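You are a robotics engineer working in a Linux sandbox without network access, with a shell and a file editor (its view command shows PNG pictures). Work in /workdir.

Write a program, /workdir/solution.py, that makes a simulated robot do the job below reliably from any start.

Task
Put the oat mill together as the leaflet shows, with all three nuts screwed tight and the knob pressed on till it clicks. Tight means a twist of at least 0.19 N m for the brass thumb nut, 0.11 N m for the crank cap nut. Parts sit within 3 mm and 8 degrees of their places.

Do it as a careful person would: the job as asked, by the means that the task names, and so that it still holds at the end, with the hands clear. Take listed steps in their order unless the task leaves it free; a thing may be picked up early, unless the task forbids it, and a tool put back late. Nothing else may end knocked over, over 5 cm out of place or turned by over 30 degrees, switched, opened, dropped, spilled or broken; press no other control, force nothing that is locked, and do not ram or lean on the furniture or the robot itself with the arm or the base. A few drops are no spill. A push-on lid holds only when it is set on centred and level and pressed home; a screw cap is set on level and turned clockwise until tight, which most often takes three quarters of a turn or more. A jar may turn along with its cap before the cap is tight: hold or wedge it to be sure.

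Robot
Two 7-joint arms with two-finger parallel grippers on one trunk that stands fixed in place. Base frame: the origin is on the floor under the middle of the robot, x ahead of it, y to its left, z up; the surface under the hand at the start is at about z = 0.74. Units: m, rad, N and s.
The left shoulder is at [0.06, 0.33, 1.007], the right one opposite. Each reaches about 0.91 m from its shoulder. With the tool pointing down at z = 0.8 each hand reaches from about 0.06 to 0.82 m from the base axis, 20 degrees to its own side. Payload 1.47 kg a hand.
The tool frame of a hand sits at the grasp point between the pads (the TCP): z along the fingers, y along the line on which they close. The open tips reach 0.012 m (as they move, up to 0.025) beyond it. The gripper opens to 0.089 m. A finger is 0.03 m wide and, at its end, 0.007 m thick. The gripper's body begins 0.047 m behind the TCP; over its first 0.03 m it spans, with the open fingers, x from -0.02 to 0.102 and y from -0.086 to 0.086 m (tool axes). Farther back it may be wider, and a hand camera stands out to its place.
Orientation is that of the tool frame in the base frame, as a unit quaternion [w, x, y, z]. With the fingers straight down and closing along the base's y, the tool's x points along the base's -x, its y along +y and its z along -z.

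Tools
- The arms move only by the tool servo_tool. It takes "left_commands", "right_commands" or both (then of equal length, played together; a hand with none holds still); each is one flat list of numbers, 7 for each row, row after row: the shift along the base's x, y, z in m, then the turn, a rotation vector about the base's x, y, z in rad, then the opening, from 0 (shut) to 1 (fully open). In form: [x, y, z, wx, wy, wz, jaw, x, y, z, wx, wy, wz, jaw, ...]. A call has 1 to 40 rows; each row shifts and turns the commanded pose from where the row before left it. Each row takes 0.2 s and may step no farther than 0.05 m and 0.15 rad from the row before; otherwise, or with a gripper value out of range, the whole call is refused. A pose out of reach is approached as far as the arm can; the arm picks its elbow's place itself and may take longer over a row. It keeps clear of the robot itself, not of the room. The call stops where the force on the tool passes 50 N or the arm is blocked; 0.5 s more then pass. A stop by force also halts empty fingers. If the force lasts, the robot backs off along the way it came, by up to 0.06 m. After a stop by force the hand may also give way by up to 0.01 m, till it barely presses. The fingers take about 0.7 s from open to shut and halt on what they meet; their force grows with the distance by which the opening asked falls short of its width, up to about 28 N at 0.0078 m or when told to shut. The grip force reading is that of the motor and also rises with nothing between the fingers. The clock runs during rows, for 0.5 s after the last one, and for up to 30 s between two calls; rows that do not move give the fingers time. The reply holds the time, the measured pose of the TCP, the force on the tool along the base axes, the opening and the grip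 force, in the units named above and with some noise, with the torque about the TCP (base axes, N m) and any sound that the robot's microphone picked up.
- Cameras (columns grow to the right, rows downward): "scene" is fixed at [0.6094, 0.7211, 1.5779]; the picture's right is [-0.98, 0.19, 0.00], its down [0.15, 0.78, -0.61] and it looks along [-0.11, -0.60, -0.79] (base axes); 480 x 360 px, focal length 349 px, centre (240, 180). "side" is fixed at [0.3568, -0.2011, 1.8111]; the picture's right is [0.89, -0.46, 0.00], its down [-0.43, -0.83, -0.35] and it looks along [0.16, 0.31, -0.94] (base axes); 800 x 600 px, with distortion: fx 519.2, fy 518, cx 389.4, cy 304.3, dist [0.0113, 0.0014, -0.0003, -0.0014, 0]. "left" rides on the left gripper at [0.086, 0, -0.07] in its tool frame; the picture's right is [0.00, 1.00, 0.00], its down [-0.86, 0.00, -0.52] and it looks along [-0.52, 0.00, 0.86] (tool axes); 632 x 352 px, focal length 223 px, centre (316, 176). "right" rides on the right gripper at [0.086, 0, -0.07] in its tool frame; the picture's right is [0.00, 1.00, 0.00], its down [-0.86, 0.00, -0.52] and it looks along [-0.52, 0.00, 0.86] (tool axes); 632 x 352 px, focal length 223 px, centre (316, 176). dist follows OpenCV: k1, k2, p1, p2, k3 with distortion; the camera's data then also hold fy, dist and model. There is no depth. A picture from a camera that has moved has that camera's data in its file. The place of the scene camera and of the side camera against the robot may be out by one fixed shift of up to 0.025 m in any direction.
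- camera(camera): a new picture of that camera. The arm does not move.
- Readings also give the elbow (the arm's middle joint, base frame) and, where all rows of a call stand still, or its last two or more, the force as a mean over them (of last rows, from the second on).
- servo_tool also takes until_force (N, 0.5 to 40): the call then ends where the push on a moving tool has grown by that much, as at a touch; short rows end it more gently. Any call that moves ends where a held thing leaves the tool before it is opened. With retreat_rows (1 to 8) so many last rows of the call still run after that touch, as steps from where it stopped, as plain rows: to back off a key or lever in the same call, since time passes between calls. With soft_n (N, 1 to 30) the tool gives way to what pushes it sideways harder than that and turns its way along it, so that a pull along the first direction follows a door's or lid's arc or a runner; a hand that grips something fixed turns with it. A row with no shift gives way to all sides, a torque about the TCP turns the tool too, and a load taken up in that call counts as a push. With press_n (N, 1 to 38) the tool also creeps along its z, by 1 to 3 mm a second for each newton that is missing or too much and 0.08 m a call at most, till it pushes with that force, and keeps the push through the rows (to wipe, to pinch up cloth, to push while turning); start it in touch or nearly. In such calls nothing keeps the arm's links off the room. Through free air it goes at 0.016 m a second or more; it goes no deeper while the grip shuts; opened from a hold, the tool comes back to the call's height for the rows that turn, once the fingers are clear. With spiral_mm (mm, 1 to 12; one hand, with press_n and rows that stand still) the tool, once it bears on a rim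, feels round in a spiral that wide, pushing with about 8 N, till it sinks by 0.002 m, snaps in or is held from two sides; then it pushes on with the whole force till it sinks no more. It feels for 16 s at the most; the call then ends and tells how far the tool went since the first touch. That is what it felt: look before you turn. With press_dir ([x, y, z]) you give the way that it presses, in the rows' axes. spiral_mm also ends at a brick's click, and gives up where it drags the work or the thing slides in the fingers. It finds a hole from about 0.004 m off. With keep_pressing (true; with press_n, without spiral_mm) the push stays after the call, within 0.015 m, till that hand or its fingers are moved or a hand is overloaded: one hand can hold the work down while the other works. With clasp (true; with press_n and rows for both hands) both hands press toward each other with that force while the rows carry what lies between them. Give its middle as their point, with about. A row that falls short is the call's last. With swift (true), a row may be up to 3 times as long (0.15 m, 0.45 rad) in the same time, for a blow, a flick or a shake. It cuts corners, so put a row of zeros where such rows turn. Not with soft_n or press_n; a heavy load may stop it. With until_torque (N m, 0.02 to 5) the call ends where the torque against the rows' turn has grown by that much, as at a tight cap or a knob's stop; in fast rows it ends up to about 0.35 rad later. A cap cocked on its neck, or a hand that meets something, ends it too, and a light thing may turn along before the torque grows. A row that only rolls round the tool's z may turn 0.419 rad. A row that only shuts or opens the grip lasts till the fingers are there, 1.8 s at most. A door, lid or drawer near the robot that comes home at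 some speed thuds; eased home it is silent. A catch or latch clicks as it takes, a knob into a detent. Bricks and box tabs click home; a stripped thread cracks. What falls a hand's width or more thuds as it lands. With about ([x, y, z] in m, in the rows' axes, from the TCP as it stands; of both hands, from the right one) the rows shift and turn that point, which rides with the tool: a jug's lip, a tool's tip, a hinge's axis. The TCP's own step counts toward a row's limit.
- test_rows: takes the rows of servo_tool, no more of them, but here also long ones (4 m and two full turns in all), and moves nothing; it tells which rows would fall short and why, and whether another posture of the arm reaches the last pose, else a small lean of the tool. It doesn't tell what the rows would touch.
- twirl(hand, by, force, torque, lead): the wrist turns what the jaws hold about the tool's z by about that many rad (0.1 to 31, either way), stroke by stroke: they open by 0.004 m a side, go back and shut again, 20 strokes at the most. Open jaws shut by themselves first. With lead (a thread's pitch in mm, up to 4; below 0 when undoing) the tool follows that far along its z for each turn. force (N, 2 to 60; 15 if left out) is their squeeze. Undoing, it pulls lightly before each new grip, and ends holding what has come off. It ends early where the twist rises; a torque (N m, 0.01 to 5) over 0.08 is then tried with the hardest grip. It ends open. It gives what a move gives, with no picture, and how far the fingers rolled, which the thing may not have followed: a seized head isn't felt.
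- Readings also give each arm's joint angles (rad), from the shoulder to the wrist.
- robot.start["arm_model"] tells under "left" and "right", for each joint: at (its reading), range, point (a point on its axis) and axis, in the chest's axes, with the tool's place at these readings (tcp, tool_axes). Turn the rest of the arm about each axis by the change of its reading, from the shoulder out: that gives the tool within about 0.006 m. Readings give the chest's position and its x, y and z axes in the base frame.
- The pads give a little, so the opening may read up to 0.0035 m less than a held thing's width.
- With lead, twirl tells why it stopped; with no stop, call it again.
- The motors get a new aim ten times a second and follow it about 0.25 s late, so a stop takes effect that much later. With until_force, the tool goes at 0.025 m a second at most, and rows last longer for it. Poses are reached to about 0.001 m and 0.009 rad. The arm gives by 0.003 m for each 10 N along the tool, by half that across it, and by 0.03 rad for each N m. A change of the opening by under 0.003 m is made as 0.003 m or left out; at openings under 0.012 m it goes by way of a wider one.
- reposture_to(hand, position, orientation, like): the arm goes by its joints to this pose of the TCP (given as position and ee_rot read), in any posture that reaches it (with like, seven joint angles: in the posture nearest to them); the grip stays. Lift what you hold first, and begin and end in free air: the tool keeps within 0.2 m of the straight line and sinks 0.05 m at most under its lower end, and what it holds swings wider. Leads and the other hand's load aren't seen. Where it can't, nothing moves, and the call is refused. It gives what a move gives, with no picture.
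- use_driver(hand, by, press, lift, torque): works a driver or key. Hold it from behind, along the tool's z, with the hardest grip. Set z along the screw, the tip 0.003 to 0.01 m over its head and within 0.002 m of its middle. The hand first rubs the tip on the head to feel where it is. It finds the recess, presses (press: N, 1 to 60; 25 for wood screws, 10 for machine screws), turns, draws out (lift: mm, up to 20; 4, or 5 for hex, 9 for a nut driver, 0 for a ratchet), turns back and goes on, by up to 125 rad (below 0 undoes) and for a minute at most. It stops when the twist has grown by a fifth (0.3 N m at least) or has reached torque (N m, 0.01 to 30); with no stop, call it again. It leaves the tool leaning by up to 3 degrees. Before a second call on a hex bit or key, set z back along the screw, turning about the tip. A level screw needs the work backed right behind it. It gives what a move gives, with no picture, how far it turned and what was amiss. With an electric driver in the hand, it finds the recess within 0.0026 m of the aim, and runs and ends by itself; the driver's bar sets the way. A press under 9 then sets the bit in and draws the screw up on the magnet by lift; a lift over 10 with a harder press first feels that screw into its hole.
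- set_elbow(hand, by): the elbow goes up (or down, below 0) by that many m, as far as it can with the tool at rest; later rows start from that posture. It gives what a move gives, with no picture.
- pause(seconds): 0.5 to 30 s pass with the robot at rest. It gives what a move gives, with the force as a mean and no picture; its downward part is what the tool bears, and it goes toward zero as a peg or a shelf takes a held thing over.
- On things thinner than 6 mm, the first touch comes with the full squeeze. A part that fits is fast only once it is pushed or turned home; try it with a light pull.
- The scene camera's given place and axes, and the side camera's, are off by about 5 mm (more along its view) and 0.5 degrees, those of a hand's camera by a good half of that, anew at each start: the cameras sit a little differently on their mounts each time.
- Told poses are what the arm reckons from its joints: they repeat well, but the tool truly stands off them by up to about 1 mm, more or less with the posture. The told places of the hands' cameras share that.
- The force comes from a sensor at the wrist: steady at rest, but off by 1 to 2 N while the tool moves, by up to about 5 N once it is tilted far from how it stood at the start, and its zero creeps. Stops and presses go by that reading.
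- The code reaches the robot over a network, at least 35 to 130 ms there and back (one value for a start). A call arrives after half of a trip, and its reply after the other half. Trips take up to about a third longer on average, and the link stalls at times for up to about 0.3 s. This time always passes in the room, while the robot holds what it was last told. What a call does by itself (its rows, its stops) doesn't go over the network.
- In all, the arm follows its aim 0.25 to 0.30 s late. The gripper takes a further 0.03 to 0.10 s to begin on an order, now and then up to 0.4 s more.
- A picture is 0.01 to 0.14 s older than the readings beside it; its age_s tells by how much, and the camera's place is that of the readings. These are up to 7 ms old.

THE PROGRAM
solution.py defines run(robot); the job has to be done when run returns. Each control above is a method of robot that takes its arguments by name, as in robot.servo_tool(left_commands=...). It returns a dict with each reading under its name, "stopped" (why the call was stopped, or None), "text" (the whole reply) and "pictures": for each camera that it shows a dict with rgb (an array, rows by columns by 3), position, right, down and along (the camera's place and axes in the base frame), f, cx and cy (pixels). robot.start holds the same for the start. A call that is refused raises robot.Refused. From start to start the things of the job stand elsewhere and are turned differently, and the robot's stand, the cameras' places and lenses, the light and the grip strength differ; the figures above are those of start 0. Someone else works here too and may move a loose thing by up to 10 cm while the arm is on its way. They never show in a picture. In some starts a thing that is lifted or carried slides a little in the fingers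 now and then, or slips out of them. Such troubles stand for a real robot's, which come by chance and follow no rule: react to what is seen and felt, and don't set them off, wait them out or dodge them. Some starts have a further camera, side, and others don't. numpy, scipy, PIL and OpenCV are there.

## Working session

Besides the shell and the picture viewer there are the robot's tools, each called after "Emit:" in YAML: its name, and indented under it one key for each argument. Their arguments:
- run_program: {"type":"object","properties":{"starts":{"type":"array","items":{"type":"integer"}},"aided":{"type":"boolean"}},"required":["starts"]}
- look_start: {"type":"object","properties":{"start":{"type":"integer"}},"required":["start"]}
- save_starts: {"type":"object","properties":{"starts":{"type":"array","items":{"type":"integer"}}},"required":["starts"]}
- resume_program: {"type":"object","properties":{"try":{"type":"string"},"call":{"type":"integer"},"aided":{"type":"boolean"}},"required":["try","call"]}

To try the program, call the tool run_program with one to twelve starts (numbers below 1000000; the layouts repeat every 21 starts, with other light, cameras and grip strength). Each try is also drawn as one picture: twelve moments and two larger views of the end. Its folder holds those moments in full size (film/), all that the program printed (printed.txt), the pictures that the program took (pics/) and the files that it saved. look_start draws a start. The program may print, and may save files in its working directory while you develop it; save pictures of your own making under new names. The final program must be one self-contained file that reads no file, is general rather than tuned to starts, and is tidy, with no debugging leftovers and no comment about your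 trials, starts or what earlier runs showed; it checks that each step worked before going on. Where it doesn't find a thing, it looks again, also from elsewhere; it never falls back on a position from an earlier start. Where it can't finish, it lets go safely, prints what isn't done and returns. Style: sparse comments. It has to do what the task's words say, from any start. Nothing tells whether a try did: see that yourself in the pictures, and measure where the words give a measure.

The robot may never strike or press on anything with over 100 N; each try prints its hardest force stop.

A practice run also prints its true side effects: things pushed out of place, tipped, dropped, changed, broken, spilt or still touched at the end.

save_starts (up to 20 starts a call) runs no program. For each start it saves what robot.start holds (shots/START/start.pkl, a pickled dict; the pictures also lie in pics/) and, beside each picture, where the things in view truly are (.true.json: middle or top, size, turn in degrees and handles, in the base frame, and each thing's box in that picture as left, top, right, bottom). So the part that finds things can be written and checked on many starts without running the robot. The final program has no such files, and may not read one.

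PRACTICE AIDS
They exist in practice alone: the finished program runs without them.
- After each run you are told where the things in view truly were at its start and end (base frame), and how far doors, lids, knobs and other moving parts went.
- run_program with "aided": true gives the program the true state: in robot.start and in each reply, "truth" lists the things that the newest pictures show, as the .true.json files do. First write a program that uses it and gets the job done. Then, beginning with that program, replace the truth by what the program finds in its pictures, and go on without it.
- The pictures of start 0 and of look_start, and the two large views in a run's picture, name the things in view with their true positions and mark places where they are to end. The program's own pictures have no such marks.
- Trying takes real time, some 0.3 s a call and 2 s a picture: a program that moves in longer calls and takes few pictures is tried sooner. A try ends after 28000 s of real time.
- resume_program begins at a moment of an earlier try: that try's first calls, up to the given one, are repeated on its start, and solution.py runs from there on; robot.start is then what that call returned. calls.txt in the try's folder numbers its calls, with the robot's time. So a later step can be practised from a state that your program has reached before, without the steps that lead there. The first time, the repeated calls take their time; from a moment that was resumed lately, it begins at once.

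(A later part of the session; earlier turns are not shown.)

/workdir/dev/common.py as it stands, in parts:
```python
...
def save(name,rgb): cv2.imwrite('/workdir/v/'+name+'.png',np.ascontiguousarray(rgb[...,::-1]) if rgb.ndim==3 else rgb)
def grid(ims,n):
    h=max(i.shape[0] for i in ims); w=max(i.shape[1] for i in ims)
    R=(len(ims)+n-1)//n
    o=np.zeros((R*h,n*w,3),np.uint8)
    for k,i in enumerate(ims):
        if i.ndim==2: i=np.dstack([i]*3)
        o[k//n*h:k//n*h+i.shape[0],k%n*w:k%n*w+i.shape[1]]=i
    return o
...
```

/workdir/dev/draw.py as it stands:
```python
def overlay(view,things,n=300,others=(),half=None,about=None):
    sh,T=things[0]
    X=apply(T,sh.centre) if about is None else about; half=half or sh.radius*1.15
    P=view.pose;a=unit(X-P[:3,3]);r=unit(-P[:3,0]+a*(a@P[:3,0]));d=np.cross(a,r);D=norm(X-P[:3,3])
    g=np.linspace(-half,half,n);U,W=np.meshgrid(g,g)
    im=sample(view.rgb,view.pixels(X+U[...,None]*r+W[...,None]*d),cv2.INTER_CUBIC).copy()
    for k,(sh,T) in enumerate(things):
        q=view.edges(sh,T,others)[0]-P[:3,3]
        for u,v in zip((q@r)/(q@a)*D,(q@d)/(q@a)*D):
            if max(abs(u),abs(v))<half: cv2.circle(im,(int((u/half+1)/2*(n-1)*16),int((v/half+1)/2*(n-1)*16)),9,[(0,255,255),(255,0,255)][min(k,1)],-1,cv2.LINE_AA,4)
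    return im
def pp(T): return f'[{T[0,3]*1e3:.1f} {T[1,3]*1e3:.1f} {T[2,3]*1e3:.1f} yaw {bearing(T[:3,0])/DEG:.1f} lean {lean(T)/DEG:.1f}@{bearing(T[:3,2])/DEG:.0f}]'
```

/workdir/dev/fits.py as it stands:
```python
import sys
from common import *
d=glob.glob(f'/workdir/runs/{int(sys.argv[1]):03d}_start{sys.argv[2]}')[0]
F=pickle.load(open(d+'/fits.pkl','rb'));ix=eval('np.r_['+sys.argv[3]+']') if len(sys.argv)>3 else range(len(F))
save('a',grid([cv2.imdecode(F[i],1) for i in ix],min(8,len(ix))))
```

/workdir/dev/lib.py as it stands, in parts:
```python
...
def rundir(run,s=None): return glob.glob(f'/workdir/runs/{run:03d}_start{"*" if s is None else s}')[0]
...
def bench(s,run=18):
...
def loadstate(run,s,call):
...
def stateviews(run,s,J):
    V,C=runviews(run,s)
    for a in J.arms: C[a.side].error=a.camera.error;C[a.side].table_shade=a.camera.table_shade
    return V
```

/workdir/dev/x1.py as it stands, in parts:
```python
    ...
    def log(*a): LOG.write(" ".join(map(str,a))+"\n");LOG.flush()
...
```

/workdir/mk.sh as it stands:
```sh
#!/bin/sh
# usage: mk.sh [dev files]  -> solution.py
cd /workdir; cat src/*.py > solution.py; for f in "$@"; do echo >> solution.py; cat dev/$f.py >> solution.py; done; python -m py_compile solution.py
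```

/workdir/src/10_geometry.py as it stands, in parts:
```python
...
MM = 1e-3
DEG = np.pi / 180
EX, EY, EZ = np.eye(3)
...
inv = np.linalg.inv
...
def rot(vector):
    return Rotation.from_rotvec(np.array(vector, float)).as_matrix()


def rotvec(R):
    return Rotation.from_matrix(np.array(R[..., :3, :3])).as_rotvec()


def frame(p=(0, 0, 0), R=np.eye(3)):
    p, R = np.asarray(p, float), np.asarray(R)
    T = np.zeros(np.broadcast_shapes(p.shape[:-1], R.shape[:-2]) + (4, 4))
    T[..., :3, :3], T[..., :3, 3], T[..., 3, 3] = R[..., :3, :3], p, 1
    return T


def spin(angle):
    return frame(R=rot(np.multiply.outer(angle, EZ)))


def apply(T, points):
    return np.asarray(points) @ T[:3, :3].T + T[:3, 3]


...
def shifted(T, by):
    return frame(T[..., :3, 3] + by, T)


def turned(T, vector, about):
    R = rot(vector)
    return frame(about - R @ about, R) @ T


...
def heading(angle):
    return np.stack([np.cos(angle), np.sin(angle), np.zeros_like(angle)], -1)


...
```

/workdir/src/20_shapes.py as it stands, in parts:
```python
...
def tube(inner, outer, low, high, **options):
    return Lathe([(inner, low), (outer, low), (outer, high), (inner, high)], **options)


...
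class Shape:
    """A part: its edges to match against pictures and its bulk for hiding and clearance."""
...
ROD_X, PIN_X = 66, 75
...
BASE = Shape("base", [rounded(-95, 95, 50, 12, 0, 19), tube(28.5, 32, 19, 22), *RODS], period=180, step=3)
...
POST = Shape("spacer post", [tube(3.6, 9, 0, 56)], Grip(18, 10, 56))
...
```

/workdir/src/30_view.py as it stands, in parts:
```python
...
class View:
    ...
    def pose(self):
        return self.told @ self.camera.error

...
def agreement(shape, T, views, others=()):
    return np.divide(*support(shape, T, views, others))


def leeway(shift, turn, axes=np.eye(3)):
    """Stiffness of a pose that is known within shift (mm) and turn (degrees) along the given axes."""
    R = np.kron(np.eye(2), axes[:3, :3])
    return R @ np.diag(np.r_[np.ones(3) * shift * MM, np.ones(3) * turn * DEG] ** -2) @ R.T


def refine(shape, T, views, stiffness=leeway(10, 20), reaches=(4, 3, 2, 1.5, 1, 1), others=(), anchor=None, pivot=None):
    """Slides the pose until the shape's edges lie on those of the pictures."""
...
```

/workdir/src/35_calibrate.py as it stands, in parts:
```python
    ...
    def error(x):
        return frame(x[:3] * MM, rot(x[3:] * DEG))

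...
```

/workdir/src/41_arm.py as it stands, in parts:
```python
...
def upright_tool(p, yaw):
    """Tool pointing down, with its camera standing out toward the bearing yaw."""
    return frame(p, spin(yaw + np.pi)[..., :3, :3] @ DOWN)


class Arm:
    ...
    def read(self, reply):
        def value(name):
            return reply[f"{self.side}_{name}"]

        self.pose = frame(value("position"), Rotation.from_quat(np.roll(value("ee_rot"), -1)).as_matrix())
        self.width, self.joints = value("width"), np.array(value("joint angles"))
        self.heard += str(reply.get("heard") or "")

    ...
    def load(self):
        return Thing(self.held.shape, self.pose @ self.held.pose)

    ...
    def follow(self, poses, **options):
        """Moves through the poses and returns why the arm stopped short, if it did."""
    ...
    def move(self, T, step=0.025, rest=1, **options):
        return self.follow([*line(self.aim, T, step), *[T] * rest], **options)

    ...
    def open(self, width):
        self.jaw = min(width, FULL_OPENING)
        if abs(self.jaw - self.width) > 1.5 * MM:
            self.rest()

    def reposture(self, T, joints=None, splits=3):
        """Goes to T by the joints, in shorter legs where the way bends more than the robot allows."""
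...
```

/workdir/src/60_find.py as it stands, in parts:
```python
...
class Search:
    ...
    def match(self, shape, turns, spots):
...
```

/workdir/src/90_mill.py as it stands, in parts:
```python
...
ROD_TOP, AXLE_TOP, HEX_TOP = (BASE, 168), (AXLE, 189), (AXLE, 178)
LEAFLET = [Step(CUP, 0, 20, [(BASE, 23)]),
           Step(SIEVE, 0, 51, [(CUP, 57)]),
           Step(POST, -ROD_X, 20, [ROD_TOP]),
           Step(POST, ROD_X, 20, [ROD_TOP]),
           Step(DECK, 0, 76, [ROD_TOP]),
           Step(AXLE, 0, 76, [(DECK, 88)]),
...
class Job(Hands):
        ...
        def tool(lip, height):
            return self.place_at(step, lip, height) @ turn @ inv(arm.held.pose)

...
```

View /workdir/v/a.png

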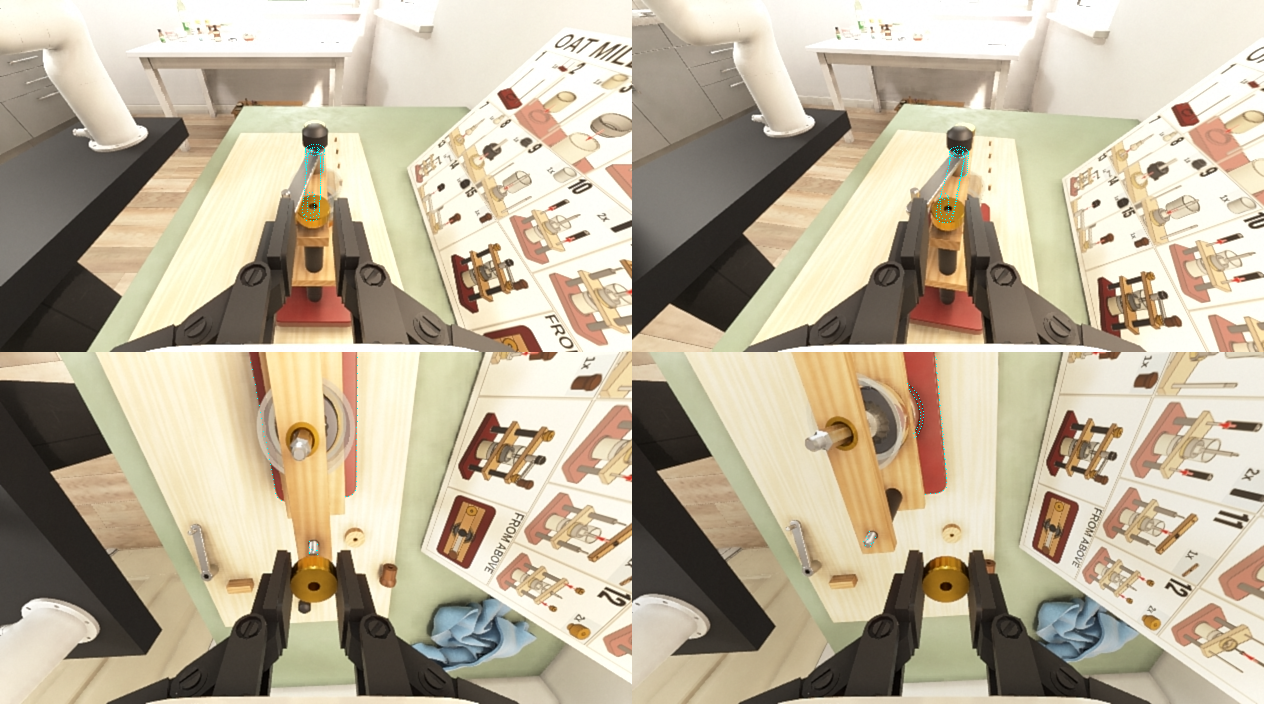

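```bash
cd /workdir/dev; cat > c4.py <<'E'
from lib import *
import re
STUD=Shape("rod",[tube(0,2.8,156,168)],step=.6)
def cases(s,run=24):
    L=open(rundir(run,s)+'/log.txt').read();V=None
    for blk in L.split('STEP ')[1:]:
        k,call=map(int,re.match(r'(\d+) .* call (\d+)',blk).groups())
        m=re.findall(r'locate base v(\[.*?\]) \[(\S+) (\S+) (\S+) yaw (\S+)',blk)
        if not m or ROD_TOP not in LEAFLET[k].lips: continue
        J=loadstate(run,s,call);V=V or stateviews(run,s,J);m=m[-1]
        yield k,J,[V[i] for i in eval(m[0])],frame(np.float64(m[1:4])*MM,spin(float(m[4])*DEG)),blk
if __name__=='__main__':
  ims=[]
  for k,J,vs,B,blk in cases(30):
    if k in(2,9,12): continue
    T=B@frame((LEAFLET[k].x or ROD_X)*MM*EX);others=[t for t in J.bench.fitted]
    for v in vs[:2]+vs[-1:]: ims.append(overlay(v,[(STUD,T)],170,others,half=.011))
  save('a',grid(ims,9))
E
python c4.py
```

```text
(no output)
```

View /workdir/v/a.png

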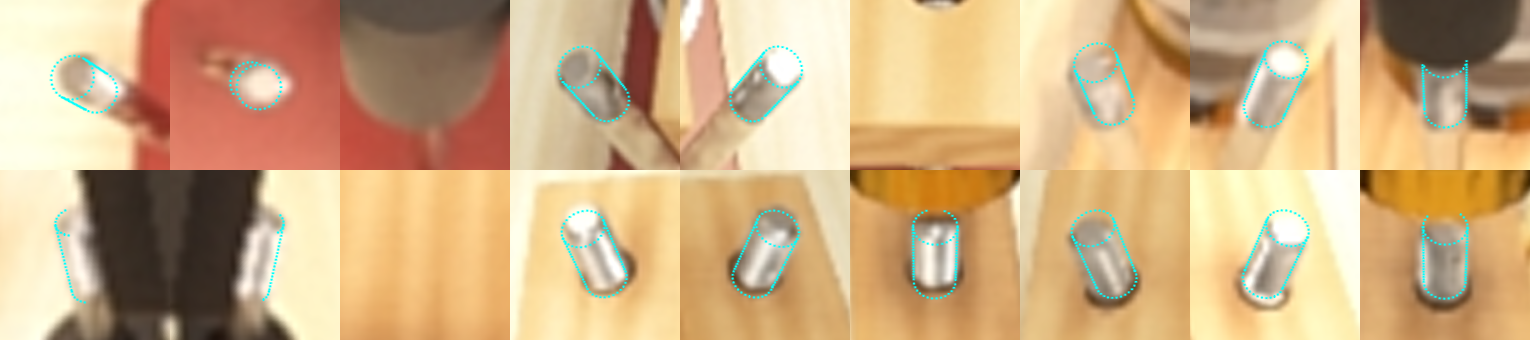

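```bash
cd /workdir/dev; cat > c5.py <<'E'
from c4 import *
np.set_printoptions(precision=1)
TIPS={x:Shape("tips",[tube(0,3,155,168,x=a) for a in ([x] if x else [-66,66])],step=.6) for x in(-66,0,66)}
for s in (22,30,31):
  B0=None
  for k,J,vs,B,blk in cases(s):
    B0=J.bench.base.pose if B0 is None else B0
    st=LEAFLET[k];p=np.array([st.x,0,168])*MM;o=J.bench.fitted;ref=apply(B,p)
    B1=refine(BASE,B0,vs,leeway((1,1,1),(.02,.02,.3)),(2,1.5,1,1),o)
    T1=refine(TIPS[st.x],B0,vs,leeway((1,1,.02),(.02,.02,.3)),(3,2,1.5,1,1),o)
    T2=refine(TIPS[st.x],B0,vs,leeway((1,1,1),(.02,.02,.3)),(3,2,1.5,1,1),o)
    v=vs[-1];off=v.load[0].pose[:3,3]-v.tool[:3,3];fails=[];ok=None
    for m in re.finditer(r'servo .*until_force\': 4\} -> \[(.*?)\](.*)',blk[blk.index('locate base'):]):
        f=np.float64(m[1].split())*MM+off-ref
        if 'touch' in m[2] and abs(f[2])<1.5*MM: fails.append(f[:2]/MM)
        if f[2]<-2.5*MM and ok is None: ok=f[:2]/MM
    print(s,k,'B0',(apply(B0,p)-ref)[:2]/MM,'Bz',(apply(B1,p)-ref)/MM,'tip',(apply(T1,p)-ref)[:2]/MM,'tipz',(apply(T2,p)-ref)/MM,'%.2f'%agreement(TIPS[st.x],T2,vs,o),'ok',ok,'fail',*fails[:1])
E
python c5.py
```

```text
22 2 B0 [-0.4 -1. ] Bz [-0.1 -0.8 -2. ] tip [ 0.  -1.2] tipz [ 0.  -1.2 -0.2] 0.29 ok [0.9 1.5] fail
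22 3 B0 [-0.7  0.2] Bz [ 0.   0.2 -1.6] tip [-0.4  0.8] tipz [-0.4  0.7 -0.1] 0.37 ok [0.  0.2] fail
22 4 B0 [-0.1  0.3] Bz [ 0.2 -0.  -0.9] tip [0.3 0.2] tipz [ 0.5 -0.   0.4] 0.25 ok [1.5 0.5] fail
30 2 B0 [1.4 1.2] Bz [ 0.  -0.6 -1.5] tip [-0.3 -0.3] tipz [-0.3 -0.3 -0.3] 0.39 ok [-0.3  0.9] fail
30 3 B0 [1.6 2. ] Bz [ 0.2  0.6 -1.8] tip [0.  1.4] tipz [0.  1.4 0.3] 0.45 ok [0.2 2.2] fail [-0.   1.4]
30 4 B0 [ 0.2 -0.7] Bz [ 0.  -0.1 -0.6] tip [-0.3 -0.4] tipz [-0.3 -0.4 -0.4] 0.33 ok [-0.3 -0.4] fail
30 9 B0 [0.8 1.2] Bz [ 0.   0.2 -0.9] tip [-0.2  0.7] tipz [-0.3  0.7 -0.4] 0.25 ok [1. 2.] fail [0.7 1.5]
30 10 B0 [ 1.1 -0.6] Bz [ 0.1  0.1 -0.6] tip [-0.4 -0.5] tipz [-0.6 -1.   0.8] 0.39 ok [0.1 0.5] fail
30 11 B0 [0.9 1.3] Bz [ 0.1  0.1 -0.9] tip [0.1 0.2] tipz [0.2 0.2 0.5] 0.39 ok [1.5 0.2] fail
30 12 B0 [-0.6  1.2] Bz [ 0.1  0.  -1.1] tip [-0.1  1.5] tipz [-0.1  1.5 -0.1] 0.39 ok [-0.1  0.5] fail
30 13 B0 [-0.2 -1.3] Bz [ 0.  -0.6 -0.6] tip [-0.  -0.6] tipz [-0.1 -0.7 -0.1] 0.34 ok None fail [-0.6 -0.3]
30 13 B0 [-0.4 -1.6] Bz [ 0.   0.  -0.8] tip [-0.3 -1.2] tipz [-0.3 -1.  -0.4] 0.43 ok [-0.5 -0.3] fail
31 2 B0 [ 0.8 -0.1] Bz [-0.1 -0.3 -1. ] tip [ 0.6 -0.4] tipz [ 0.6 -0.4  0.2] 0.13 ok [-0.4 -0. ] fail
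31 3 B0 [ 0.1 -0.2] Bz [ 0.   0.1 -1. ] tip [0.4 0.5] tipz [ 0.4  0.4 -0.2] 0.37 ok [-1.6  0.2] fail
31 4 B0 [ 1.2 -1.1] Bz [-0.1 -0.  -1.6] tip [ 1.1 -0.9] tipz [ 1.1 -0.9 -0.1] 0.10 ok [ 0.6 -0.3] fail
```

```bash
cd /workdir/dev; cat > c6.py <<'E'
from c4 import *
np.set_printoptions(precision=1)
TIPS={x:Shape("tips",[tube(0,3,155,168,x=a) for a in ([x] if x else [-66,66])],step=.6) for x in(-66,0,66)}
ims=[]
for s,ks in ((22,[2]),(30,[3,9]),(31,[3])):
  B0=None
  for k,J,vs,B,blk in cases(s):
    B0=J.bench.base.pose if B0 is None else B0
    if k not in ks: continue
    st=LEAFLET[k];o=J.bench.fitted
    T2=refine(TIPS[st.x],B0,vs,leeway((1,1,1),(.02,.02,.3)),(3,2,1.5,1,1),o)
    ims+=[overlay(v,[(TIPS[st.x],T2)],260,o,half=.011) for v in vs[:2]]+[overlay(v,[(POST,vs[-1].load[0].pose if v is vs[-1] else v.load[0].pose)],260,half=.03) for v in vs[1:]]
    v=vs[-1];ims.append(overlay(v,[(POST,v.load[0].pose),(TIPS[st.x],T2)],260,half=.016,about=v.load[0].pose[:3,3]))
    print(s,k,pp(v.load[0].pose),[a.side for a in J.arms if a.camera.error is v.camera.error],v.camera.error[:3,3]/MM,rotvec(v.camera.error)/DEG)
    if s==22: print(re.sub(' +',' ',blk[blk.index('locate base'):][:1500]))
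save('a',grid(ims,5))
E
python c6.py
```

```text
22 2 [632.0 56.0 929.8 yaw 164.7 lean 0.1@22] ['left'] [ 0.2 -0.9  1.3] [-0.2  0.3 -0.1]
locate base v[51, 52] [631.4 -10.3 749.8 yaw -90.2 lean 0.0@-148] moved [ 0.5 0.9 -0. ] [0. 0. 0.] ag 0.56
 #176 300s l servo 2 [ 0. 0. 17.] -> [ 586.5 79.4 1014.5] F [ 0.9 1.2 -0.6] w16.8 
 #177 301s l servo 4 [ 48.7 -12. 0. ] -> [ 635.3 67.6 1014.1] F [ 0.5 1.3 -0.6] w16.8 
 #178 303s l servo 3 [ 0. 0. -25.] -> [635.5 67.7 989.7] F [ 0.9 1.4 -0.4] w16.8 
 sunk spacer post 180.0 for 180
 fit19 check_load spacer post v[53] [-19.2 0.2 58.1 yaw 90.1 lean 150.2@-0] moved [ 0. -0. 0.] [ 0. -0. -0.1] ag 0.55
 fit20 locate base v[51, 52, 53] [631.4 -10.1 749.8 yaw -90.2 lean 0.0@-82] moved [-0. 0.1 -0. ] [0. 0. 0.] ag 0.56
 #180 304s l servo 1 [-0.1 0.2 -0. ] -> [635.5 67.6 989.9] F [ 0.7 1.3 -0.3] w16.8 
 #181 309s l servo 21 [ 0. 0. -27.2] {'until_force': 4} -> [635.2 67.9 962.6] F [ 0.5 1.3 -0.5] w16.8 
 sunk spacer post 152.9 for 153
 #182 315s l servo 27 [ 0. 0. -124.9] {'until_force': 4} -> [635.7 68.2 838.4] F [ 0.5 1.1 -0.7] w16.8 
 sunk spacer post 28.7 for 28.0
 #183 318s l servo 15 [ 0. 0. -14.7] {'until_force': 4} -> [635.5 68.2 827.6] F [0.8 1.2 0. ] w16.8 {'stopped': "stopped in row 13 (left hand): touch; the commanded pose now lies on the row's line, as far along as the tool got"} 
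 sunk spacer post 17.9 for 14.0
 #184 320s l servo 3 [0. 0. 0.] -> [635.5 68.2 827.6] F [ 0.8 1.2 -0.2] w26.8 
 #185 321s l servo 5 [ 0. 0. 30.] -> [635. 67.5 857.7] F [ 0.6 1.1 -0.4] w26.8 

30 3 [580.7 -77.6 928.9 yaw -90.2 lean 0.0@-30] [] [-0.8 -1.9  1.5] [-0.  -0.1  0.3]
30 9 [581.7 54.9 929.0 yaw -110.3 lean 0.1@-95] [] [-0.8 -1.9  1.5] [-0.  -0.1  0.3]
31 3 [631.4 -125.2 929.1 yaw -115.0 lean 0.2@-80] [] [ 2.4 -2.2  2.2] [ 0.1 -0.1  0.1]
```

View /workdir/v/a.png

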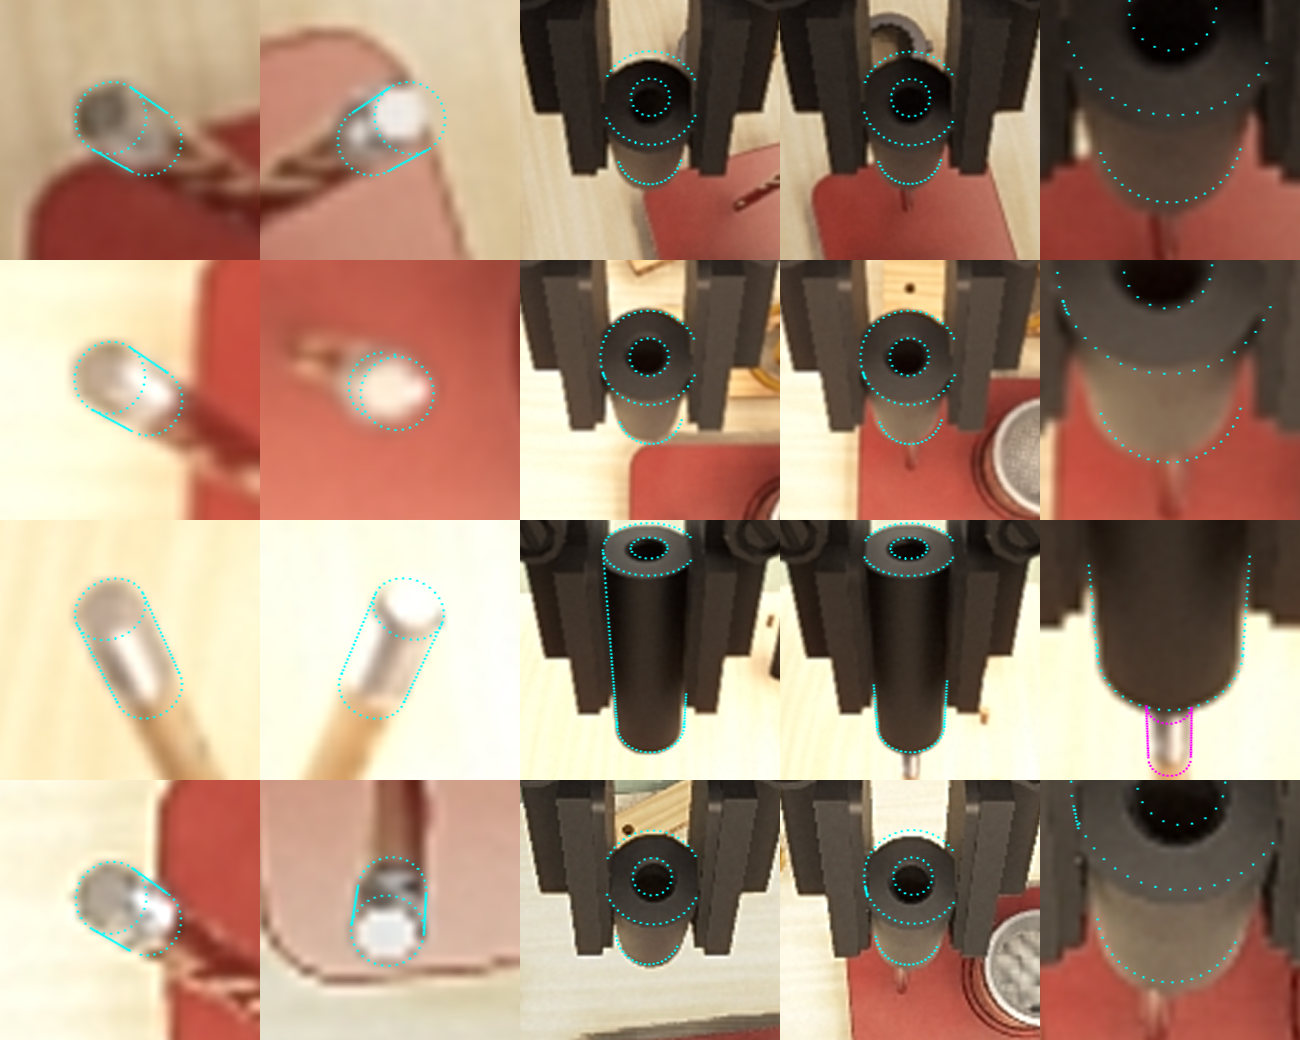

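```bash
cd /workdir; dev/lg 24 30 555 568 130; echo; dev/lg 24 30 590 603 130 | grep -v fit; echo;  dev/lg 24 22 232 246 130
```

```text
 #556 820s l servo 4 [49.4 -1.9 -8. ] -> [581.8 54.1 976.4] F [ 0.6 0.3 -0.7] w17.3
 sunk spacer post 180.1 for 180
 fit87 check_load spacer post v[128] [-0.7 0.2 47.4 yaw 19.9 lean 180.0@93] moved [-0. 0. 0.] [ 0. -0. 0.] ag 0.59
 fit88 locate base v[126, 127, 128] [581.7 -11.4 748.8 yaw -90.0 lean 0.0@120] moved [ 0.2 -0.2 -0. ] [-0. -0. 0.1] ag 0.52
 #558 822s l servo 1 [ 0.1 -0.2 0.1] -> [581.8 54.3 976.5] F [ 0.5 0.4 -0.8] w17.3
 #559 825s l servo 21 [ 0. 0. -27.2] uf4} -> [582.4 54.9 963.3] F [-0.6 2.6 0.4] w17.3 row 12 (left hand): touch"}
 fit89 check_load spacer post v[129] [-0.7 0.1 47.5 yaw 19.9 lean 180.0@28] moved [-0. -0. 0.] [ 0. -0. 0.] ag 0.57
 PROBING
 #561 826s l servo 1 [0. 0. 1.5] -> [581.8 53.8 964.7] F [ 0.5 0.7 -0.6] w17.3
 #562 826s l servo 1 [1.2 1. 0. ] uf4} -> [582.9 55.2 964.6] F [ 0.6 0.7 -0.6] w17.3
 #563 828s l servo 6 [ 0. 0. -4.8] uf4} -> [582.8 55.1 963.7] F [ 0.1 0.6 -0.5] w17.3 row 5 (left hand): touch"}
 #564 829s l servo 1 [0. 0. 1.1] -> [583. 55.2 964.9] F [ 0.5 0.4 -0.6] w17.3
 #565 830s l servo 1 [-0.4 0.6 0. ] uf4} -> [583. 55.2 964.8] F [ 0.4 0.7 -0.7] w16.8
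 #566 832s l servo 7 [ 0. 0. -5.] uf4} -> [582.7 55.4 960.1] F [ 0.3 0.5 -0.6] w16.8
 #567 834s l servo 10 [ 0. 0. -10.8] uf4} -> [582.5 55.7 948.3] F [ 0.6 0.5 -0.8] w16.8
 sunk spacer post 152.0 for 153
 #568 838s l servo 14 [ 0. 0. -56.] uf4} -> [582.4 56. 892. ] F [ 0.4 0.5 -0.7] w16.8
 sunk spacer post 95.7 for 96.0

 #590 868s l servo 4 [49.1 10.6 -8. ] -> [582.2 -76.5 976.2] F [ 0.2 0.3 -0.6] w16.8
 sunk spacer post 179.6 for 180
 #592 869s l servo 1 [ 0.2 -0.1 -0.4] -> [582.1 -76.5 976.6] F [ 0.4 0.4 -0.8] w16.8
 #593 874s l servo 21 [ 0. 0. -27.] uf4} -> [582. -76.4 952. ] F [-0.9 1.6 3.3] w16.8 row 21 (left hand): touch"}
 PROBING
 #595 875s l servo 1 [0. 0. 1.5] -> [582.3 -76.3 953.7] F [ 0.3 0.6 -0.9] w16.8
 #596 875s l servo 1 [0.7 0.2 0. ] uf4} -> [582.6 -76.3 953.8] F [-1.3 0.5 -0.3] w16.8
 #597 877s l servo 7 [ 0. 0. -5.3] uf4} -> [582.5 -76.5 952.7] F [-0.5 0.2 -0.3] w16.8 row 5 (left hand): touch"}
 #598 878s l servo 1 [0. 0. 0.8] -> [582.5 -76.4 953. ] F [-1.7 0.3 -1.3] w16.8
 #599 878s l servo 1 [-0.4 0.6 0. ] uf4} -> [582.6 -76.4 953.1] F [-1.9 0.1 -1.5] w16.8
 #600 880s l servo 6 [ 0. 0. -4.6] uf4} -> [582.3 -76. 952.8] F [ 0.4 0.3 -0.5] w16.8 row 5 (left hand): touch"}
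 #601 881s l servo 1 [0. 0. 0.7] -> [582.3 -75.9 953.7] F [ 0.4 0.5 -0.7] w16.8
 #602 882s l servo 1 [-0.7 0. 0. ] uf4} -> [581.4 -76.6 953.5] F [ 0.6 0.5 -0.9] w16.8
 #603 884s l servo 7 [ 0. 0. -5.] uf4} -> [581.2 -76.3 948.6] F [ 0.5 0.4 -0.7] w16.8
 sunk spacer post 152.0 for 153

 #233 417s l servo 3 [-32.7 -9.3 -8. ] -> [630.9 3.9 954.1] F [ 0.2 0.4 -1.1] w56.0
 sunk burr deck 179.7 for 180
 fit33 check_load burr deck v[67] [-15.1 0.2 24.6 yaw -179.9 lean 180.0@-169] moved [-0. -0. -0.] [-0. 0. 0.] ag 0.55
 fit34 locate base v[65, 66, 67] [631.0 -11.4 749.8 yaw -90.2 lean 0.0@131] moved [ 0.1 -0. -0. ] [-0. 0. 0.] ag 0.75
 #235 418s l servo 1 [ 0.1 -0. -0.3] -> [631. 3.8 954.1] F [ 0.3 0.5 -0.9] w56.0
 #236 423s l servo 20 [ 0. 0. -26.7] uf4} -> [631.2 3.6 930.5] F [ 0.8 0.2 -0.2] w56.0 row 19 (left hand): touch"}
 fit35 check_load burr deck v[68] [-15.1 0.3 24.5 yaw -179.9 lean 179.9@-10] moved [ 0. 0. -0.1] [-0. -0.2 0. ] ag 0.54
 PROBING
 #238 424s l servo 1 [0. 0. 1.5] -> [631.3 3.9 931.5] F [ 0.4 0.6 -1.4] w56.0
 #239 425s l servo 1 [ 1.2 -0.2 0. ] uf4} -> [632.3 3.4 931.8] F [ 0. 0.7 -1.3] w56.0
 #240 426s l servo 6 [ 0. 0. -4.8] uf4} -> [632.5 3.6 930.5] F [0.4 0.2 0.1] w56.0 row 4 (left hand): touch"}
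 #241 427s l servo 1 [0. 0. 1.5] -> [632.1 3.6 932. ] F [ 0.2 0.2 -1. ] w56.0
 #242 428s l servo 1 [-0.4 0.6 0. ] uf4} -> [632.2 3.6 932.3] F [ 0.1 0.4 -1.1] w56.0
 #243 430s l servo 7 [ 0. 0. -5.3] uf4} -> [632.4 3.5 930.3] F [0.2 0.4 0. ] w56.0 row 5 (left hand): touch"}
 #244 430s l servo 1 [0. 0. 1.7] -> [632.2 3.7 931.9] F [ 0. 0.4 -1.3] w56.0
 #245 431s l servo 1 [-0.7 0. 0. ] uf4} -> [631.4 3.6 931.6] F [ 0.1 0.3 -1.5] w56.0
 #246 433s l servo 6 [ 0. 0. -4.6] uf4} -> [631.7 3.5 930.5] F [0. 0.3 0.3] w56.0 row 5 (left hand): touch"}
```

```bash
cd /workdir; cat > dev/x2.py <<'E'
def run(robot):
    LOG=open('log.txt','w')
    def log(*a): LOG.write(" ".join(map(str,a))+"\n");LOG.flush()
    np.set_printoptions(suppress=True,precision=1,linewidth=170)
    arms=[Arm(robot,s) for s in('left','right')]
    rng=np.random.default_rng(0)
    for a in arms: a.reposture(a.parking)
    def err(a,T): return (apply(a.pose,.04*EZ)-apply(T,.04*EZ))*1e3
    a=arms[1];T=upright_tool([.58,0,1.0],60*DEG)@frame(R=rot(25*DEG*EY))
    a.reposture(shifted(T,.025*EZ));a.move(T);log(err(a,T))
    o=[]
    for n in (2,-2,3,-3,6,-6,10,-10):
        p=a.pose;a.follow(shifted(a.aim,np.arange(1,abs(n)+1)[:,None]*np.sign(n)*.35*MM*EX));o.append((a.pose-p)[0,3]*1e3)
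    log('E1',np.array(o));o=[]
    for d in (1,-1,1.8,-1.8,2.2,-2.2):
        p=a.pose;a.follow([shifted(a.aim,d*MM*EX)]);o.append((a.pose-p)[0,3]*1e3)
    log('E2',np.array(o))
    for d in(EX,EY):
        o=[]
        for s in[1]*4+[-1]*5:
            a.move(shifted(a.aim,s*.35*MM*d+2*MM*EZ),rest=0);a.move(shifted(a.aim,-2*MM*EZ),rest=0,until_force=4);o.append(err(a,T)@d)
        log('E3',np.array(o))
    for dz in(0,2):
        o=[]
        for k in range(8):
            a.move(shifted(turned(a.aim,.003*EZ,a.aim[:3,3]),dz*(-1)**k*MM*EZ),rest=0);o.append(rotvec(a.pose@inv(T))[2]*1e3)
        log('E4',np.array(o))
    for k in range(6):
        a.move(shifted(T,.04*heading(rng.uniform(0,7))),rest=0);a.move(T);o=[err(a,T)[:2]];G=T
        for dz,c in((4,1),(3.2,1),(3.2,0),(9.6,0)):
            e=err(a,G)*MM*[1,1,0];G=shifted(G,-dz*MM*EZ)
            a.move(shifted(a.aim,-dz*MM*EZ-c*e),step=2.2*MM,rest=0,until_force=4);o.append(err(a,G)[:2])
        log('A',*o)
E
./mk.sh x2
```

```text
(no output)
```

Emit:
run_program:
  starts: [21]

```text
start 21: the program ran to its end; ended at 112 s after 106 calls; force stops 0; side effects: none; picture: runs/027_start21/film.png
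truly, at the start (base frame, m): flour cup middle [0.434, 0.244, 0.767], turned 93.0 degrees; flour sieve middle [0.481, 0.445, 0.758], turned 94.0 degrees; spacer post middle [0.393, 0.132, 0.768], turned 20.0 degrees; spacer post middle [0.723, 0.483, 0.768], turned 167.0 degrees; spacer post middle [0.682, 0.35, 0.777], turned -90.0 degrees; spacer post middle [0.729, 0.1, 0.777], turned 131.0 degrees; burr deck middle [0.477, 0.034, 0.759], turned -149.0 degrees; mill axle middle [0.682, -0.075, 0.806], turned -90.0 degrees; cone burr middle [0.723, -0.264, 0.763], turned -174.0 degrees; ring burr middle [0.512, 0.24, 0.76], turned 28.0 degrees; mill hopper middle [0.556, 0.467, 0.767], turned -4.0 degrees; mill bridge middle [0.414, -0.131, 0.752], turned 98.0 degrees; mill crank middle [0.484, -0.219, 0.761], turned -90.0 degrees; brass thumb nut middle [0.482, 0.177, 0.757], turned 74.0 degrees; brass thumb nut middle [0.733, -0.145, 0.757], turned -73.0 degrees; crank cap nut middle [0.592, -0.215, 0.758], turned -90.0 degrees
truly, at the end (base frame, m): flour cup middle [0.434, 0.244, 0.767], turned 93.0 degrees; flour sieve middle [0.481, 0.445, 0.758], turned 94.0 degrees; spacer post middle [0.393, 0.132, 0.768], turned 20.0 degrees; spacer post middle [0.723, 0.483, 0.768], turned 167.0 degrees; spacer post middle [0.682, 0.35, 0.777], turned -90.0 degrees; spacer post middle [0.729, 0.1, 0.777], turned 131.0 degrees; burr deck middle [0.477, 0.034, 0.759], turned -149.0 degrees; mill axle middle [0.682, -0.075, 0.806], turned -90.0 degrees; cone burr middle [0.723, -0.264, 0.763], turned -174.0 degrees; ring burr middle [0.512, 0.24, 0.76], turned 28.0 degrees; mill hopper middle [0.556, 0.467, 0.767], turned -4.0 degrees; mill bridge middle [0.414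, -0.131, 0.752], turned 98.0 degrees; mill crank middle [0.484, -0.219, 0.761], turned -90.0 degrees; brass thumb nut middle [0.482, 0.177, 0.757], turned 74.0 degrees; brass thumb nut middle [0.733, -0.145, 0.757], turned -73.0 degrees; crank cap nut middle [0.592, -0.215, 0.758], turned -90.0 degrees
```

```bash
cd /workdir; cat runs/027_start21/log.txt
```

```text
[ 0.3 -0.3  0. ]
E1 [ 0.   0.   0.   0.   1.2 -1.2  2.8 -2.8]
E2 [ 0.   0.   1.4 -1.5  2.  -1.9]
E3 [ 0.4  0.2  1.   0.9  1.1  0.2  0.5  0.3 -0.5]
E3 [ 0.3  0.2  0.3  1.5  0.7  0.8  0.1  0.5 -1.2]
E4 [-1.3  9.   9.   9.  16.4 16.4 16.4 25.7]
E4 [25.7 25.7 34.8 34.8 34.8 42.2 42.4 42.2]
A [-0.3  0.2] [ 0.5 -0.4] [-0.1 -0.1] [ 0.1 -0.1] [-0.6  0.5]
A [ 0.2 -0.3] [-0.1  0.4] [-0.5 -0.7] [-0.4 -0.4] [-0.8  0. ]
A [-0.5 -0.3] [ 1.1 -0.2] [-0.5  0.3] [-0.1  0.5] [-0.5  0.2]
A [ 0.2 -0.5] [-0.4  0.1] [ 0.1 -0.8] [ 0.3 -0.4] [ 0.3 -0.3]
A [-0.3 -0.4] [-0.1 -0.5] [0.8 0.3] [0.6 0.4] [0.7 0.3]
A [-0.2  0. ] [0.1 0. ] [0.2 0.2] [0.4 0. ] [ 0.4 -0. ]
```

```bash
cd /workdir; dev/lg 24 31 794 816 150 | grep -v "repos\|servo [0-9]* \[.*\] ->.*w88" ; cd dev; n=$(grep -A40 "#794 " ../runs/024_start31/log.txt | grep -o "fit[0-9]* pick" | tr -dc '0-9\n' | head -2 | tr '\n' ','); echo $n; python fits.py 24 31 $n; cat ../src/60_find.py
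```

```text
FOUND knob 0.92 [720.7 -74.1 761.0 yaw -39.9 lean 85.0@-22]
SEARCH v121:127 [ 0.74 -0.08 0.74] ['knob']
PLAN cone burr [555.0 -103.8 763.3 yaw 159.4 lean 86.5@77] cost 5.8 left pitch 86 w 30+16 VIA [508.5 -28.2 763.6 yaw 159.4 lean 86.5@77] cpu 155
 #804 1134s l servo 3 [0. 0. 0.] -> [567.1 -41.1 883. ] F [-0.8 -0.2 0.3] w46.1
 #805 1135s l servo 3 [ 0. 0. 30.] -> [567.4 -40.9 912.5] F [-0.9 0. 0.4] w46.1
 #806 1136s l servo 5 [-12.9 -48.3 -75. ] -> [554.3 -89.4 837.5] F [-1.1 -0.2 0.1] w46.1
 fit70 pick cone burr v[127, 128, 129] [556.1 -105.0 764.0 yaw 158.9 lean 86.4@77] moved [ 1.1 -1.2 0.7] [ 0.1 -0. -0.4] ag 0.48
 #808 1137s l servo 1 [ 1.1 -1.3 -19.3] -> [555.6 -90.6 817.8] F [-0.6 -0.1 0.3] w46.1
 #809 1140s l servo 12 [ 0. 0. -40.] uf6} -> [556.4 -92.1 789. ] F [-1.5 0.3 2.1] w46.1 row 11 (left hand): touch"}
 #810 1142s l servo 5 [-0. -0. 29.5] -> [555.6 -90.8 818.4] F [-0.9 0.1 0. ] w46.1
 #811 1143s l servo 5 [ 0. 0. 75.] -> [555.1 -90.7 893.4] F [-1.1 0. 0.3] w46.1
70,


# Finding parts

CELL = 3 * MM

Look = collections.namedtuple("Look", "tints edges filled")
LOOKS = {DECK: Look((0.18, 0.01, -0.17), 0.49, 0.75),
         BRIDGE: Look((0.19, -0.01, -0.18), 0.58, 0.7),
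         NUT: Look((0.27, -0.35, -0.75), 0.52, 1),
         KNOB: Look((0.36, -0.63, -0.18), 0.6, 0.95),
         RING: Look((0.11, -0.82, 0.04), 0.58, 0.95),
         CAP: Look((0.14, -0.88, 0.03), 0.75, 1),
         POST: Look((0.16, -1.01, -0.03), 0.68, 0.9),
         CUP: Look((0.12, -0.12, -0.04), 0.46, 0.55),
         SIEVE: Look((0.07, -0.31, 0.07), 0.44, 0.85),
         AXLE: Look((0.1, -0.05, 0.01), 0.35, 0.65),
         CRANK: Look((0.08, -0.16, 0.06), 0.36, 0.8),
         CONE: Look((0.07, 0.08, 0.06), 0.4, 0.55),
         HOPPER: Look((0.05, 0.04, 0.04), 0.29, 0.3)}
ROUNDS = ((2, 0.9), (4, 0.9), (9, 0.85), (16, 0.7))
NUDGES = np.array(list(itertools.product((-2, 2), (-2, 2), (-3, 3)))) * MM

Sighting = collections.namedtuple("Sighting", "rating thing")


def by_rating(entry):
    return entry[0]


def clearness(shape, T, views, others=()):
    return agreement(shape, T, views, others) / LOOKS[shape].edges


def likeness(shape, tints):
    usual = np.array(LOOKS[shape].tints)
    return 1 / (1 + norm((tints - usual) / ([0.1, 0.3, 0.1] + 0.25 * abs(usual))) ** 4)


def scan(shape, turns, spots, views, ground=None):
    """For each turn of the shape, its best match with the pictures when its middle is at one of the spots."""
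    middle = spots.mean(0)
    for R in turns:
        T = frame(middle, R) @ frame(-shape.centre)
        shifts = spots - middle
        if ground:
            low = apply(T, shape.hull)
            low = low[low[:, 2] < low[:, 2].min() + 0.01]
            shifts[:, 2] = (ground(low + shifts[:, None]) - low[:, 2]).max(1)
            lift = shifts[:, 2].mean() * EZ
            T, shifts = shifted(T, lift), shifts - lift
        total, count = np.zeros(len(spots)), 10
        for view in views:
            points, _, normals, _ = view.edges(shape, T)
            if len(points):
                every = slice(None, None, 1 + len(points) // 70)
                grain = sample(view.soft_grain, view.pixels(points[every] + shifts[:, None]))
                weights = balanced(normals[every], np.ones(grain.shape[1]))
                total += grain.reshape(len(spots), -1) @ (weights[:, None] * doubled(normals[every])).ravel()
                count += weights.sum()
        yield total.max() / count, shifted(T, shifts[total.argmax()])


def oddness(bench, view):
    """How far each pixel's colour is from that of the bare board or table behind it, and where that can be told."""
    height, width = view.free.shape
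    rays = view.rays(np.mgrid[:width, :height].T.reshape(-1, 2)).reshape(height, width, 3)
    behind = view.eye + rays * ((bench.board.pose[2, 3] - view.eye[2]) / np.minimum(rays[..., 2:], -1e-3))
    known = bench.on_table(behind, -0.01) & (view.free > 0) & (rays[..., 2] < -0.4)
    level = known.copy()
    for card in bench.leaflet:
        at = view.pixels(card.skin)
        at = at[(abs(at) < 900).all(1)]
        if len(at):
            level &= cv2.fillConvexPoly(np.ones_like(view.free), cv2.convexHull(np.int32(at)), 0) > 0
    tints = bench.tints(view) * np.float32([12, 3.5, 10])
    odd = np.ones((height, width), np.float32)
    known &= level | (tints[..., 1] < -0.7)
    for part in (level & bench.on_board(behind), level & ~bench.on_board(behind)):
        if part.sum() < 2000:
            known &= ~part
            continue
        bare = np.median(tints[part], axis=0)
        for tolerance in (1.5, 0.6):
            weight = np.float32(part * (np.exp(-(norm(tints - bare) / tolerance) ** 2) + 1e-3))[..., None]
            blend = cv2.blur(cv2.blur(np.dstack([tints * weight, weight]), (71, 71)), (71, 71))
            bare = blend[..., :3] / np.maximum(blend[..., 3:], 1e-9)
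        odd[part] = norm(tints - bare)[part]
    return np.dstack([np.minimum(cv2.blur(odd, (3, 3)), 1), np.float32(known)])


@functools.lru_cache(None)
def attitudes(shape):
    """Turns in which the shape may rest: about upright, lying or upside down, and propped up."""
    step = min(0.35, (4 if shape is AXLE else 7) * MM / shape.radius)
    if shape.long:
        rolls, pitches = np.arange(-180, 180, 22.5) * DEG, (0, 14 * DEG) if shape is CRANK else (0,)
        angles = itertools.product(spread(0, shape.period, 0.7 * step), pitches, rolls)
    else:
        tilts = np.array([0, 92]) * DEG if shape is AXLE else np.linspace(0, np.pi, 1 + 2 * round(np.pi / 2 / step))
        angles = [(yaw, tilt, 0) for tilt in tilts for yaw in spread(0, 2 * np.pi, step / (np.sin(tilt) + 1e-6))]
    turns = Rotation.from_euler("ZYX", list(angles)).as_matrix()
    turns = turns[lean(turns) < (91 if shape in REVERSIBLE else 181) * DEG]
    kinds = np.where(lean(turns) < 32 * DEG, 0, np.where(abs(wrap(lean(turns), np.pi / 2)) < 15 * DEG, 1, 2))
    return [turns[kinds == kind] for kind in np.unique(kinds)]


def best_views(views, point, count):
    """The nearest pictures of the point, from different sides."""
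    views = [view for view in views if view.shows(point + 0.012 * np.r_[np.eye(3), -np.eye(3)]).all()]
    ways = np.array([view.eye - point for view in views]).reshape(-1, 3)
    costs, chosen = norm(ways), []
    for _ in range(min(count, len(views))):
        k = costs.argmin()
        chosen.append(views[k])
        costs *= 1 + np.exp(-(norm(unit(ways) - unit(ways[k])) / 0.3) ** 2)
        costs[k] = np.inf
    return chosen


def aligned(shape, T, views, others=()):
    """The pose slid along a slender part and turned about a keyed one until its ends, lugs or flats match best."""
    def best(options):
        return max(T @ options, key=lambda option: agreement(shape, option, views, others))

    if shape.long or shape is AXLE:
        T = best(frame(np.arange(-12, 13, 1.5)[:, None] * MM * (EX if shape.long else EZ)))
    if shape.period and not shape.long:
        T = best(spin(np.arange(0, shape.period, 4 * DEG)))
    return T


class Search:
    """Looks for parts where the pictures show something of their colour that no known thing explains."""

    def __init__(self, bench, views, focus=None):
        self.bench, self.views, self.focus = bench, views, focus
        self.odd = [oddness(bench, view) for view in views]
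        self.tints = [bench.tints(view) for view in views]
        self.spots = lattice((0.15, -0.75), (1, 0.75), CELL)
        self.spots[..., 2] = bench.ground(self.spots)
        self.layers = [self.probe(self.spots + height * MM * EZ) for height in (7, 18)]
        self.tried = {}

    def probe(self, points):
        """How much the points stand out in all pictures that show them, their colour, and how far to trust that."""
        at = [view.pixels(points) for view in self.views]
        odd, known = np.moveaxis(list(map(sample, self.odd, at)), -1, 0)
        known = known + 1e-6
        tints = sum(sample(image, where) * weight[..., None] for image, where, weight in zip(self.tints, at, known))
        count = known.sum(0)
        return count / (known / (odd + 0.05)).sum(0), tints / count[..., None], count / (count + 2)

    def unexplained(self, rim):
        mask = np.ones(self.spots.shape[:2], np.uint8)
        for thing in self.bench.things():
            if thing.shape is not PEG:
                cells = np.int32((thing.skin - self.spots[0, 0])[:, 1::-1] / CELL + 0.5)
                cv2.fillConvexPoly(mask, cv2.convexHull(np.ascontiguousarray(cells)), 0)
        return ndimage.distance_transform_edt(mask) * CELL > rim

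    def strangers(self):
        """Points that cover the bulky things which are no part of the mill."""
        filled, _, trust = self.layers[1]
        bulky = ndimage.binary_opening((filled * trust > 0.65) & self.unexplained(0.02), iterations=11)
        return thin_out(np.concatenate([self.spots[bulky] + height * EZ for height in (0.015, 0.04)]), 0.01)

    def rate(self, shape, T, views, others):
        """About one where the pictures show the shape at this pose."""
        filled, _, trust = self.probe(apply(T, shape.hull - MM * unit(shape.hull - shape.centre)))
        filled = np.percentile(filled[trust > 0.3], 20) if (trust > 0.3).any() else 0
        colour = likeness(shape, np.median(self.probe(apply(T, shape.bulk))[1], axis=0))
        return clearness(shape, T, views, others) * min(1, filled / LOOKS[shape].filled) * min(1, 0.45 + colour)

    def match(self, shape, turns, spots):
        middle = spots.mean(0) + 0.015 * EZ
        views = best_views(self.views, middle, 10)
        if len(views) < 2:
            return Sighting(0, None)
        others = self.bench.around(Thing(shape, frame(middle)), 0.08)
        guesses = []
        for _, T in sorted(scan(shape, turns, spots, views[:4], self.bench.ground), key=lambda entry: -entry[0]):
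            if len(guesses) < 2 + len(turns) ** 0.35 and all(norm(apply(T - other, shape.hull)).max() > 9 * MM for other in guesses):
                guesses.append(T)
        fits = [refine(shape, T, views, leeway((6, 6, 2), 10), (3, 2, 1.5, 1), others) for T in guesses]
        T = max(fits, key=lambda T: self.rate(shape, T, views, others))
        ways = [T] if shape in REVERSIBLE else [T, reversed_pose(shape, T)]
        fits = [refine(shape, aligned(shape, T, views, others), views, leeway(2, 5), (2, 1.5, 1), others) for T in ways]
        doubt = 0.3 if self.focus is None else 0.05
        T = max(fits, key=lambda T: support(shape, T, views, others) @ [1, -0.12] * (1 - doubt * (lean(T) > 135 * DEG)))
        rating = self.rate(shape, T, views, others)
        for nudge in NUDGES:
            if 0.25 < rating < 0.95:
                other = shifted(turned(T, nudge[2] / shape.radius * EZ, apply(T, shape.centre)), nudge * [1, 1, 0])
                other = refine(shape, other, views, leeway((3, 3, 1), 5), (2, 1.5, 1), others)
                rating, T = max((rating, T), (self.rate(shape, other, views, others), other), key=by_rating)
        return Sighting(rating * (not self.bench.is_taken(Thing(shape, T))), Thing(shape, T))

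    def leads(self, shape):
        """Kinds of attitude and spots at which to try the shape, the likeliest first."""
        promise = np.max([filled * trust * likeness(shape, tints) for filled, tints, trust in self.layers], axis=0)
        promise = cv2.GaussianBlur(promise * self.unexplained(3 * MM), (0, 0), 0.6 * shape.box[1, 1] / CELL)
        if shape.long or shape is AXLE:
            offsets = lattice([-shape.radius] * 2, [shape.radius] * 2, CELL)
            bars = [np.float32((abs(offsets @ way) < CELL) & (norm(offsets) < shape.radius)) for way in heading(circle(20) / 2)]
            promise = np.max([cv2.filter2D(promise, -1, bar / bar.sum()) for bar in bars], axis=0)
        leads = [(0, 0, self.bench.fixtures[0].pose[None, :3, 3])] if shape is AXLE else []
        for rank in range(1, 15):
            peak = self.focus if rank == 1 and self.focus is not None else self.spots.reshape(-1, 3)[promise.argmax()]
            distance = norm((self.spots - peak)[..., :2])
            distance -= distance.min()
            promise[distance < 12 * MM + 0.5 * shape.radius] = 0
            leads += [(rank * (1, 1.5, 4.5)[kind], kind, self.spots[distance < (16 if kind else 12) * MM + 0.3 * shape.radius])
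                      for kind in range(len(attitudes(shape)))]
        return [lead[1:] for lead in sorted(leads, key=lambda lead: lead[0])]

    def is_sure(self, sighting):
        """Anything but a plain, upright part has to be seen from near by."""
        near = self.focus is not None and norm((sighting.thing.centre - self.focus)[:2]) < 0.06
        return near or (sighting.rating > 0.85 and lean(sighting.thing.pose) < 20 * DEG)

    def accept(self, thing):
        self.bench.loose.append(Thing(thing.shape, self.bench.levelled(thing.shape, thing.pose)))
        for key, (rating, other) in self.tried.items():
            if rating and self.bench.is_taken(other):
                self.tried[key] = Sighting(0, None)

    def find(self, shapes):
        """Adds the shapes that it is sure of to the bench's loose things, and returns sightings of the rest."""
        missing = sorted(shapes, key=list(LOOKS).index)
        for tries, least in ROUNDS:
            for shape in list(missing):
                for kind, spots in self.leads(shape)[:tries]:
                    key = shape, kind, spots.tobytes()
                    if key not in self.tried and not any(map(self.is_sure, self.sightings(shape, 0.9))):
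                        self.tried[key] = self.match(shape, attitudes(shape)[kind], spots)
                for sighting in filter(self.is_sure, self.sightings(shape, least)[:missing.count(shape)]):
                    self.accept(sighting.thing)
                    missing.remove(shape)
                    break
        return [sighting for shape in set(missing) for sighting in self.sightings(shape, 0.4)]

    def sightings(self, shape, least):
        return sorted((entry for key, entry in self.tried.items() if key[0] is shape and entry.rating > least),
                      key=by_rating, reverse=True)
```

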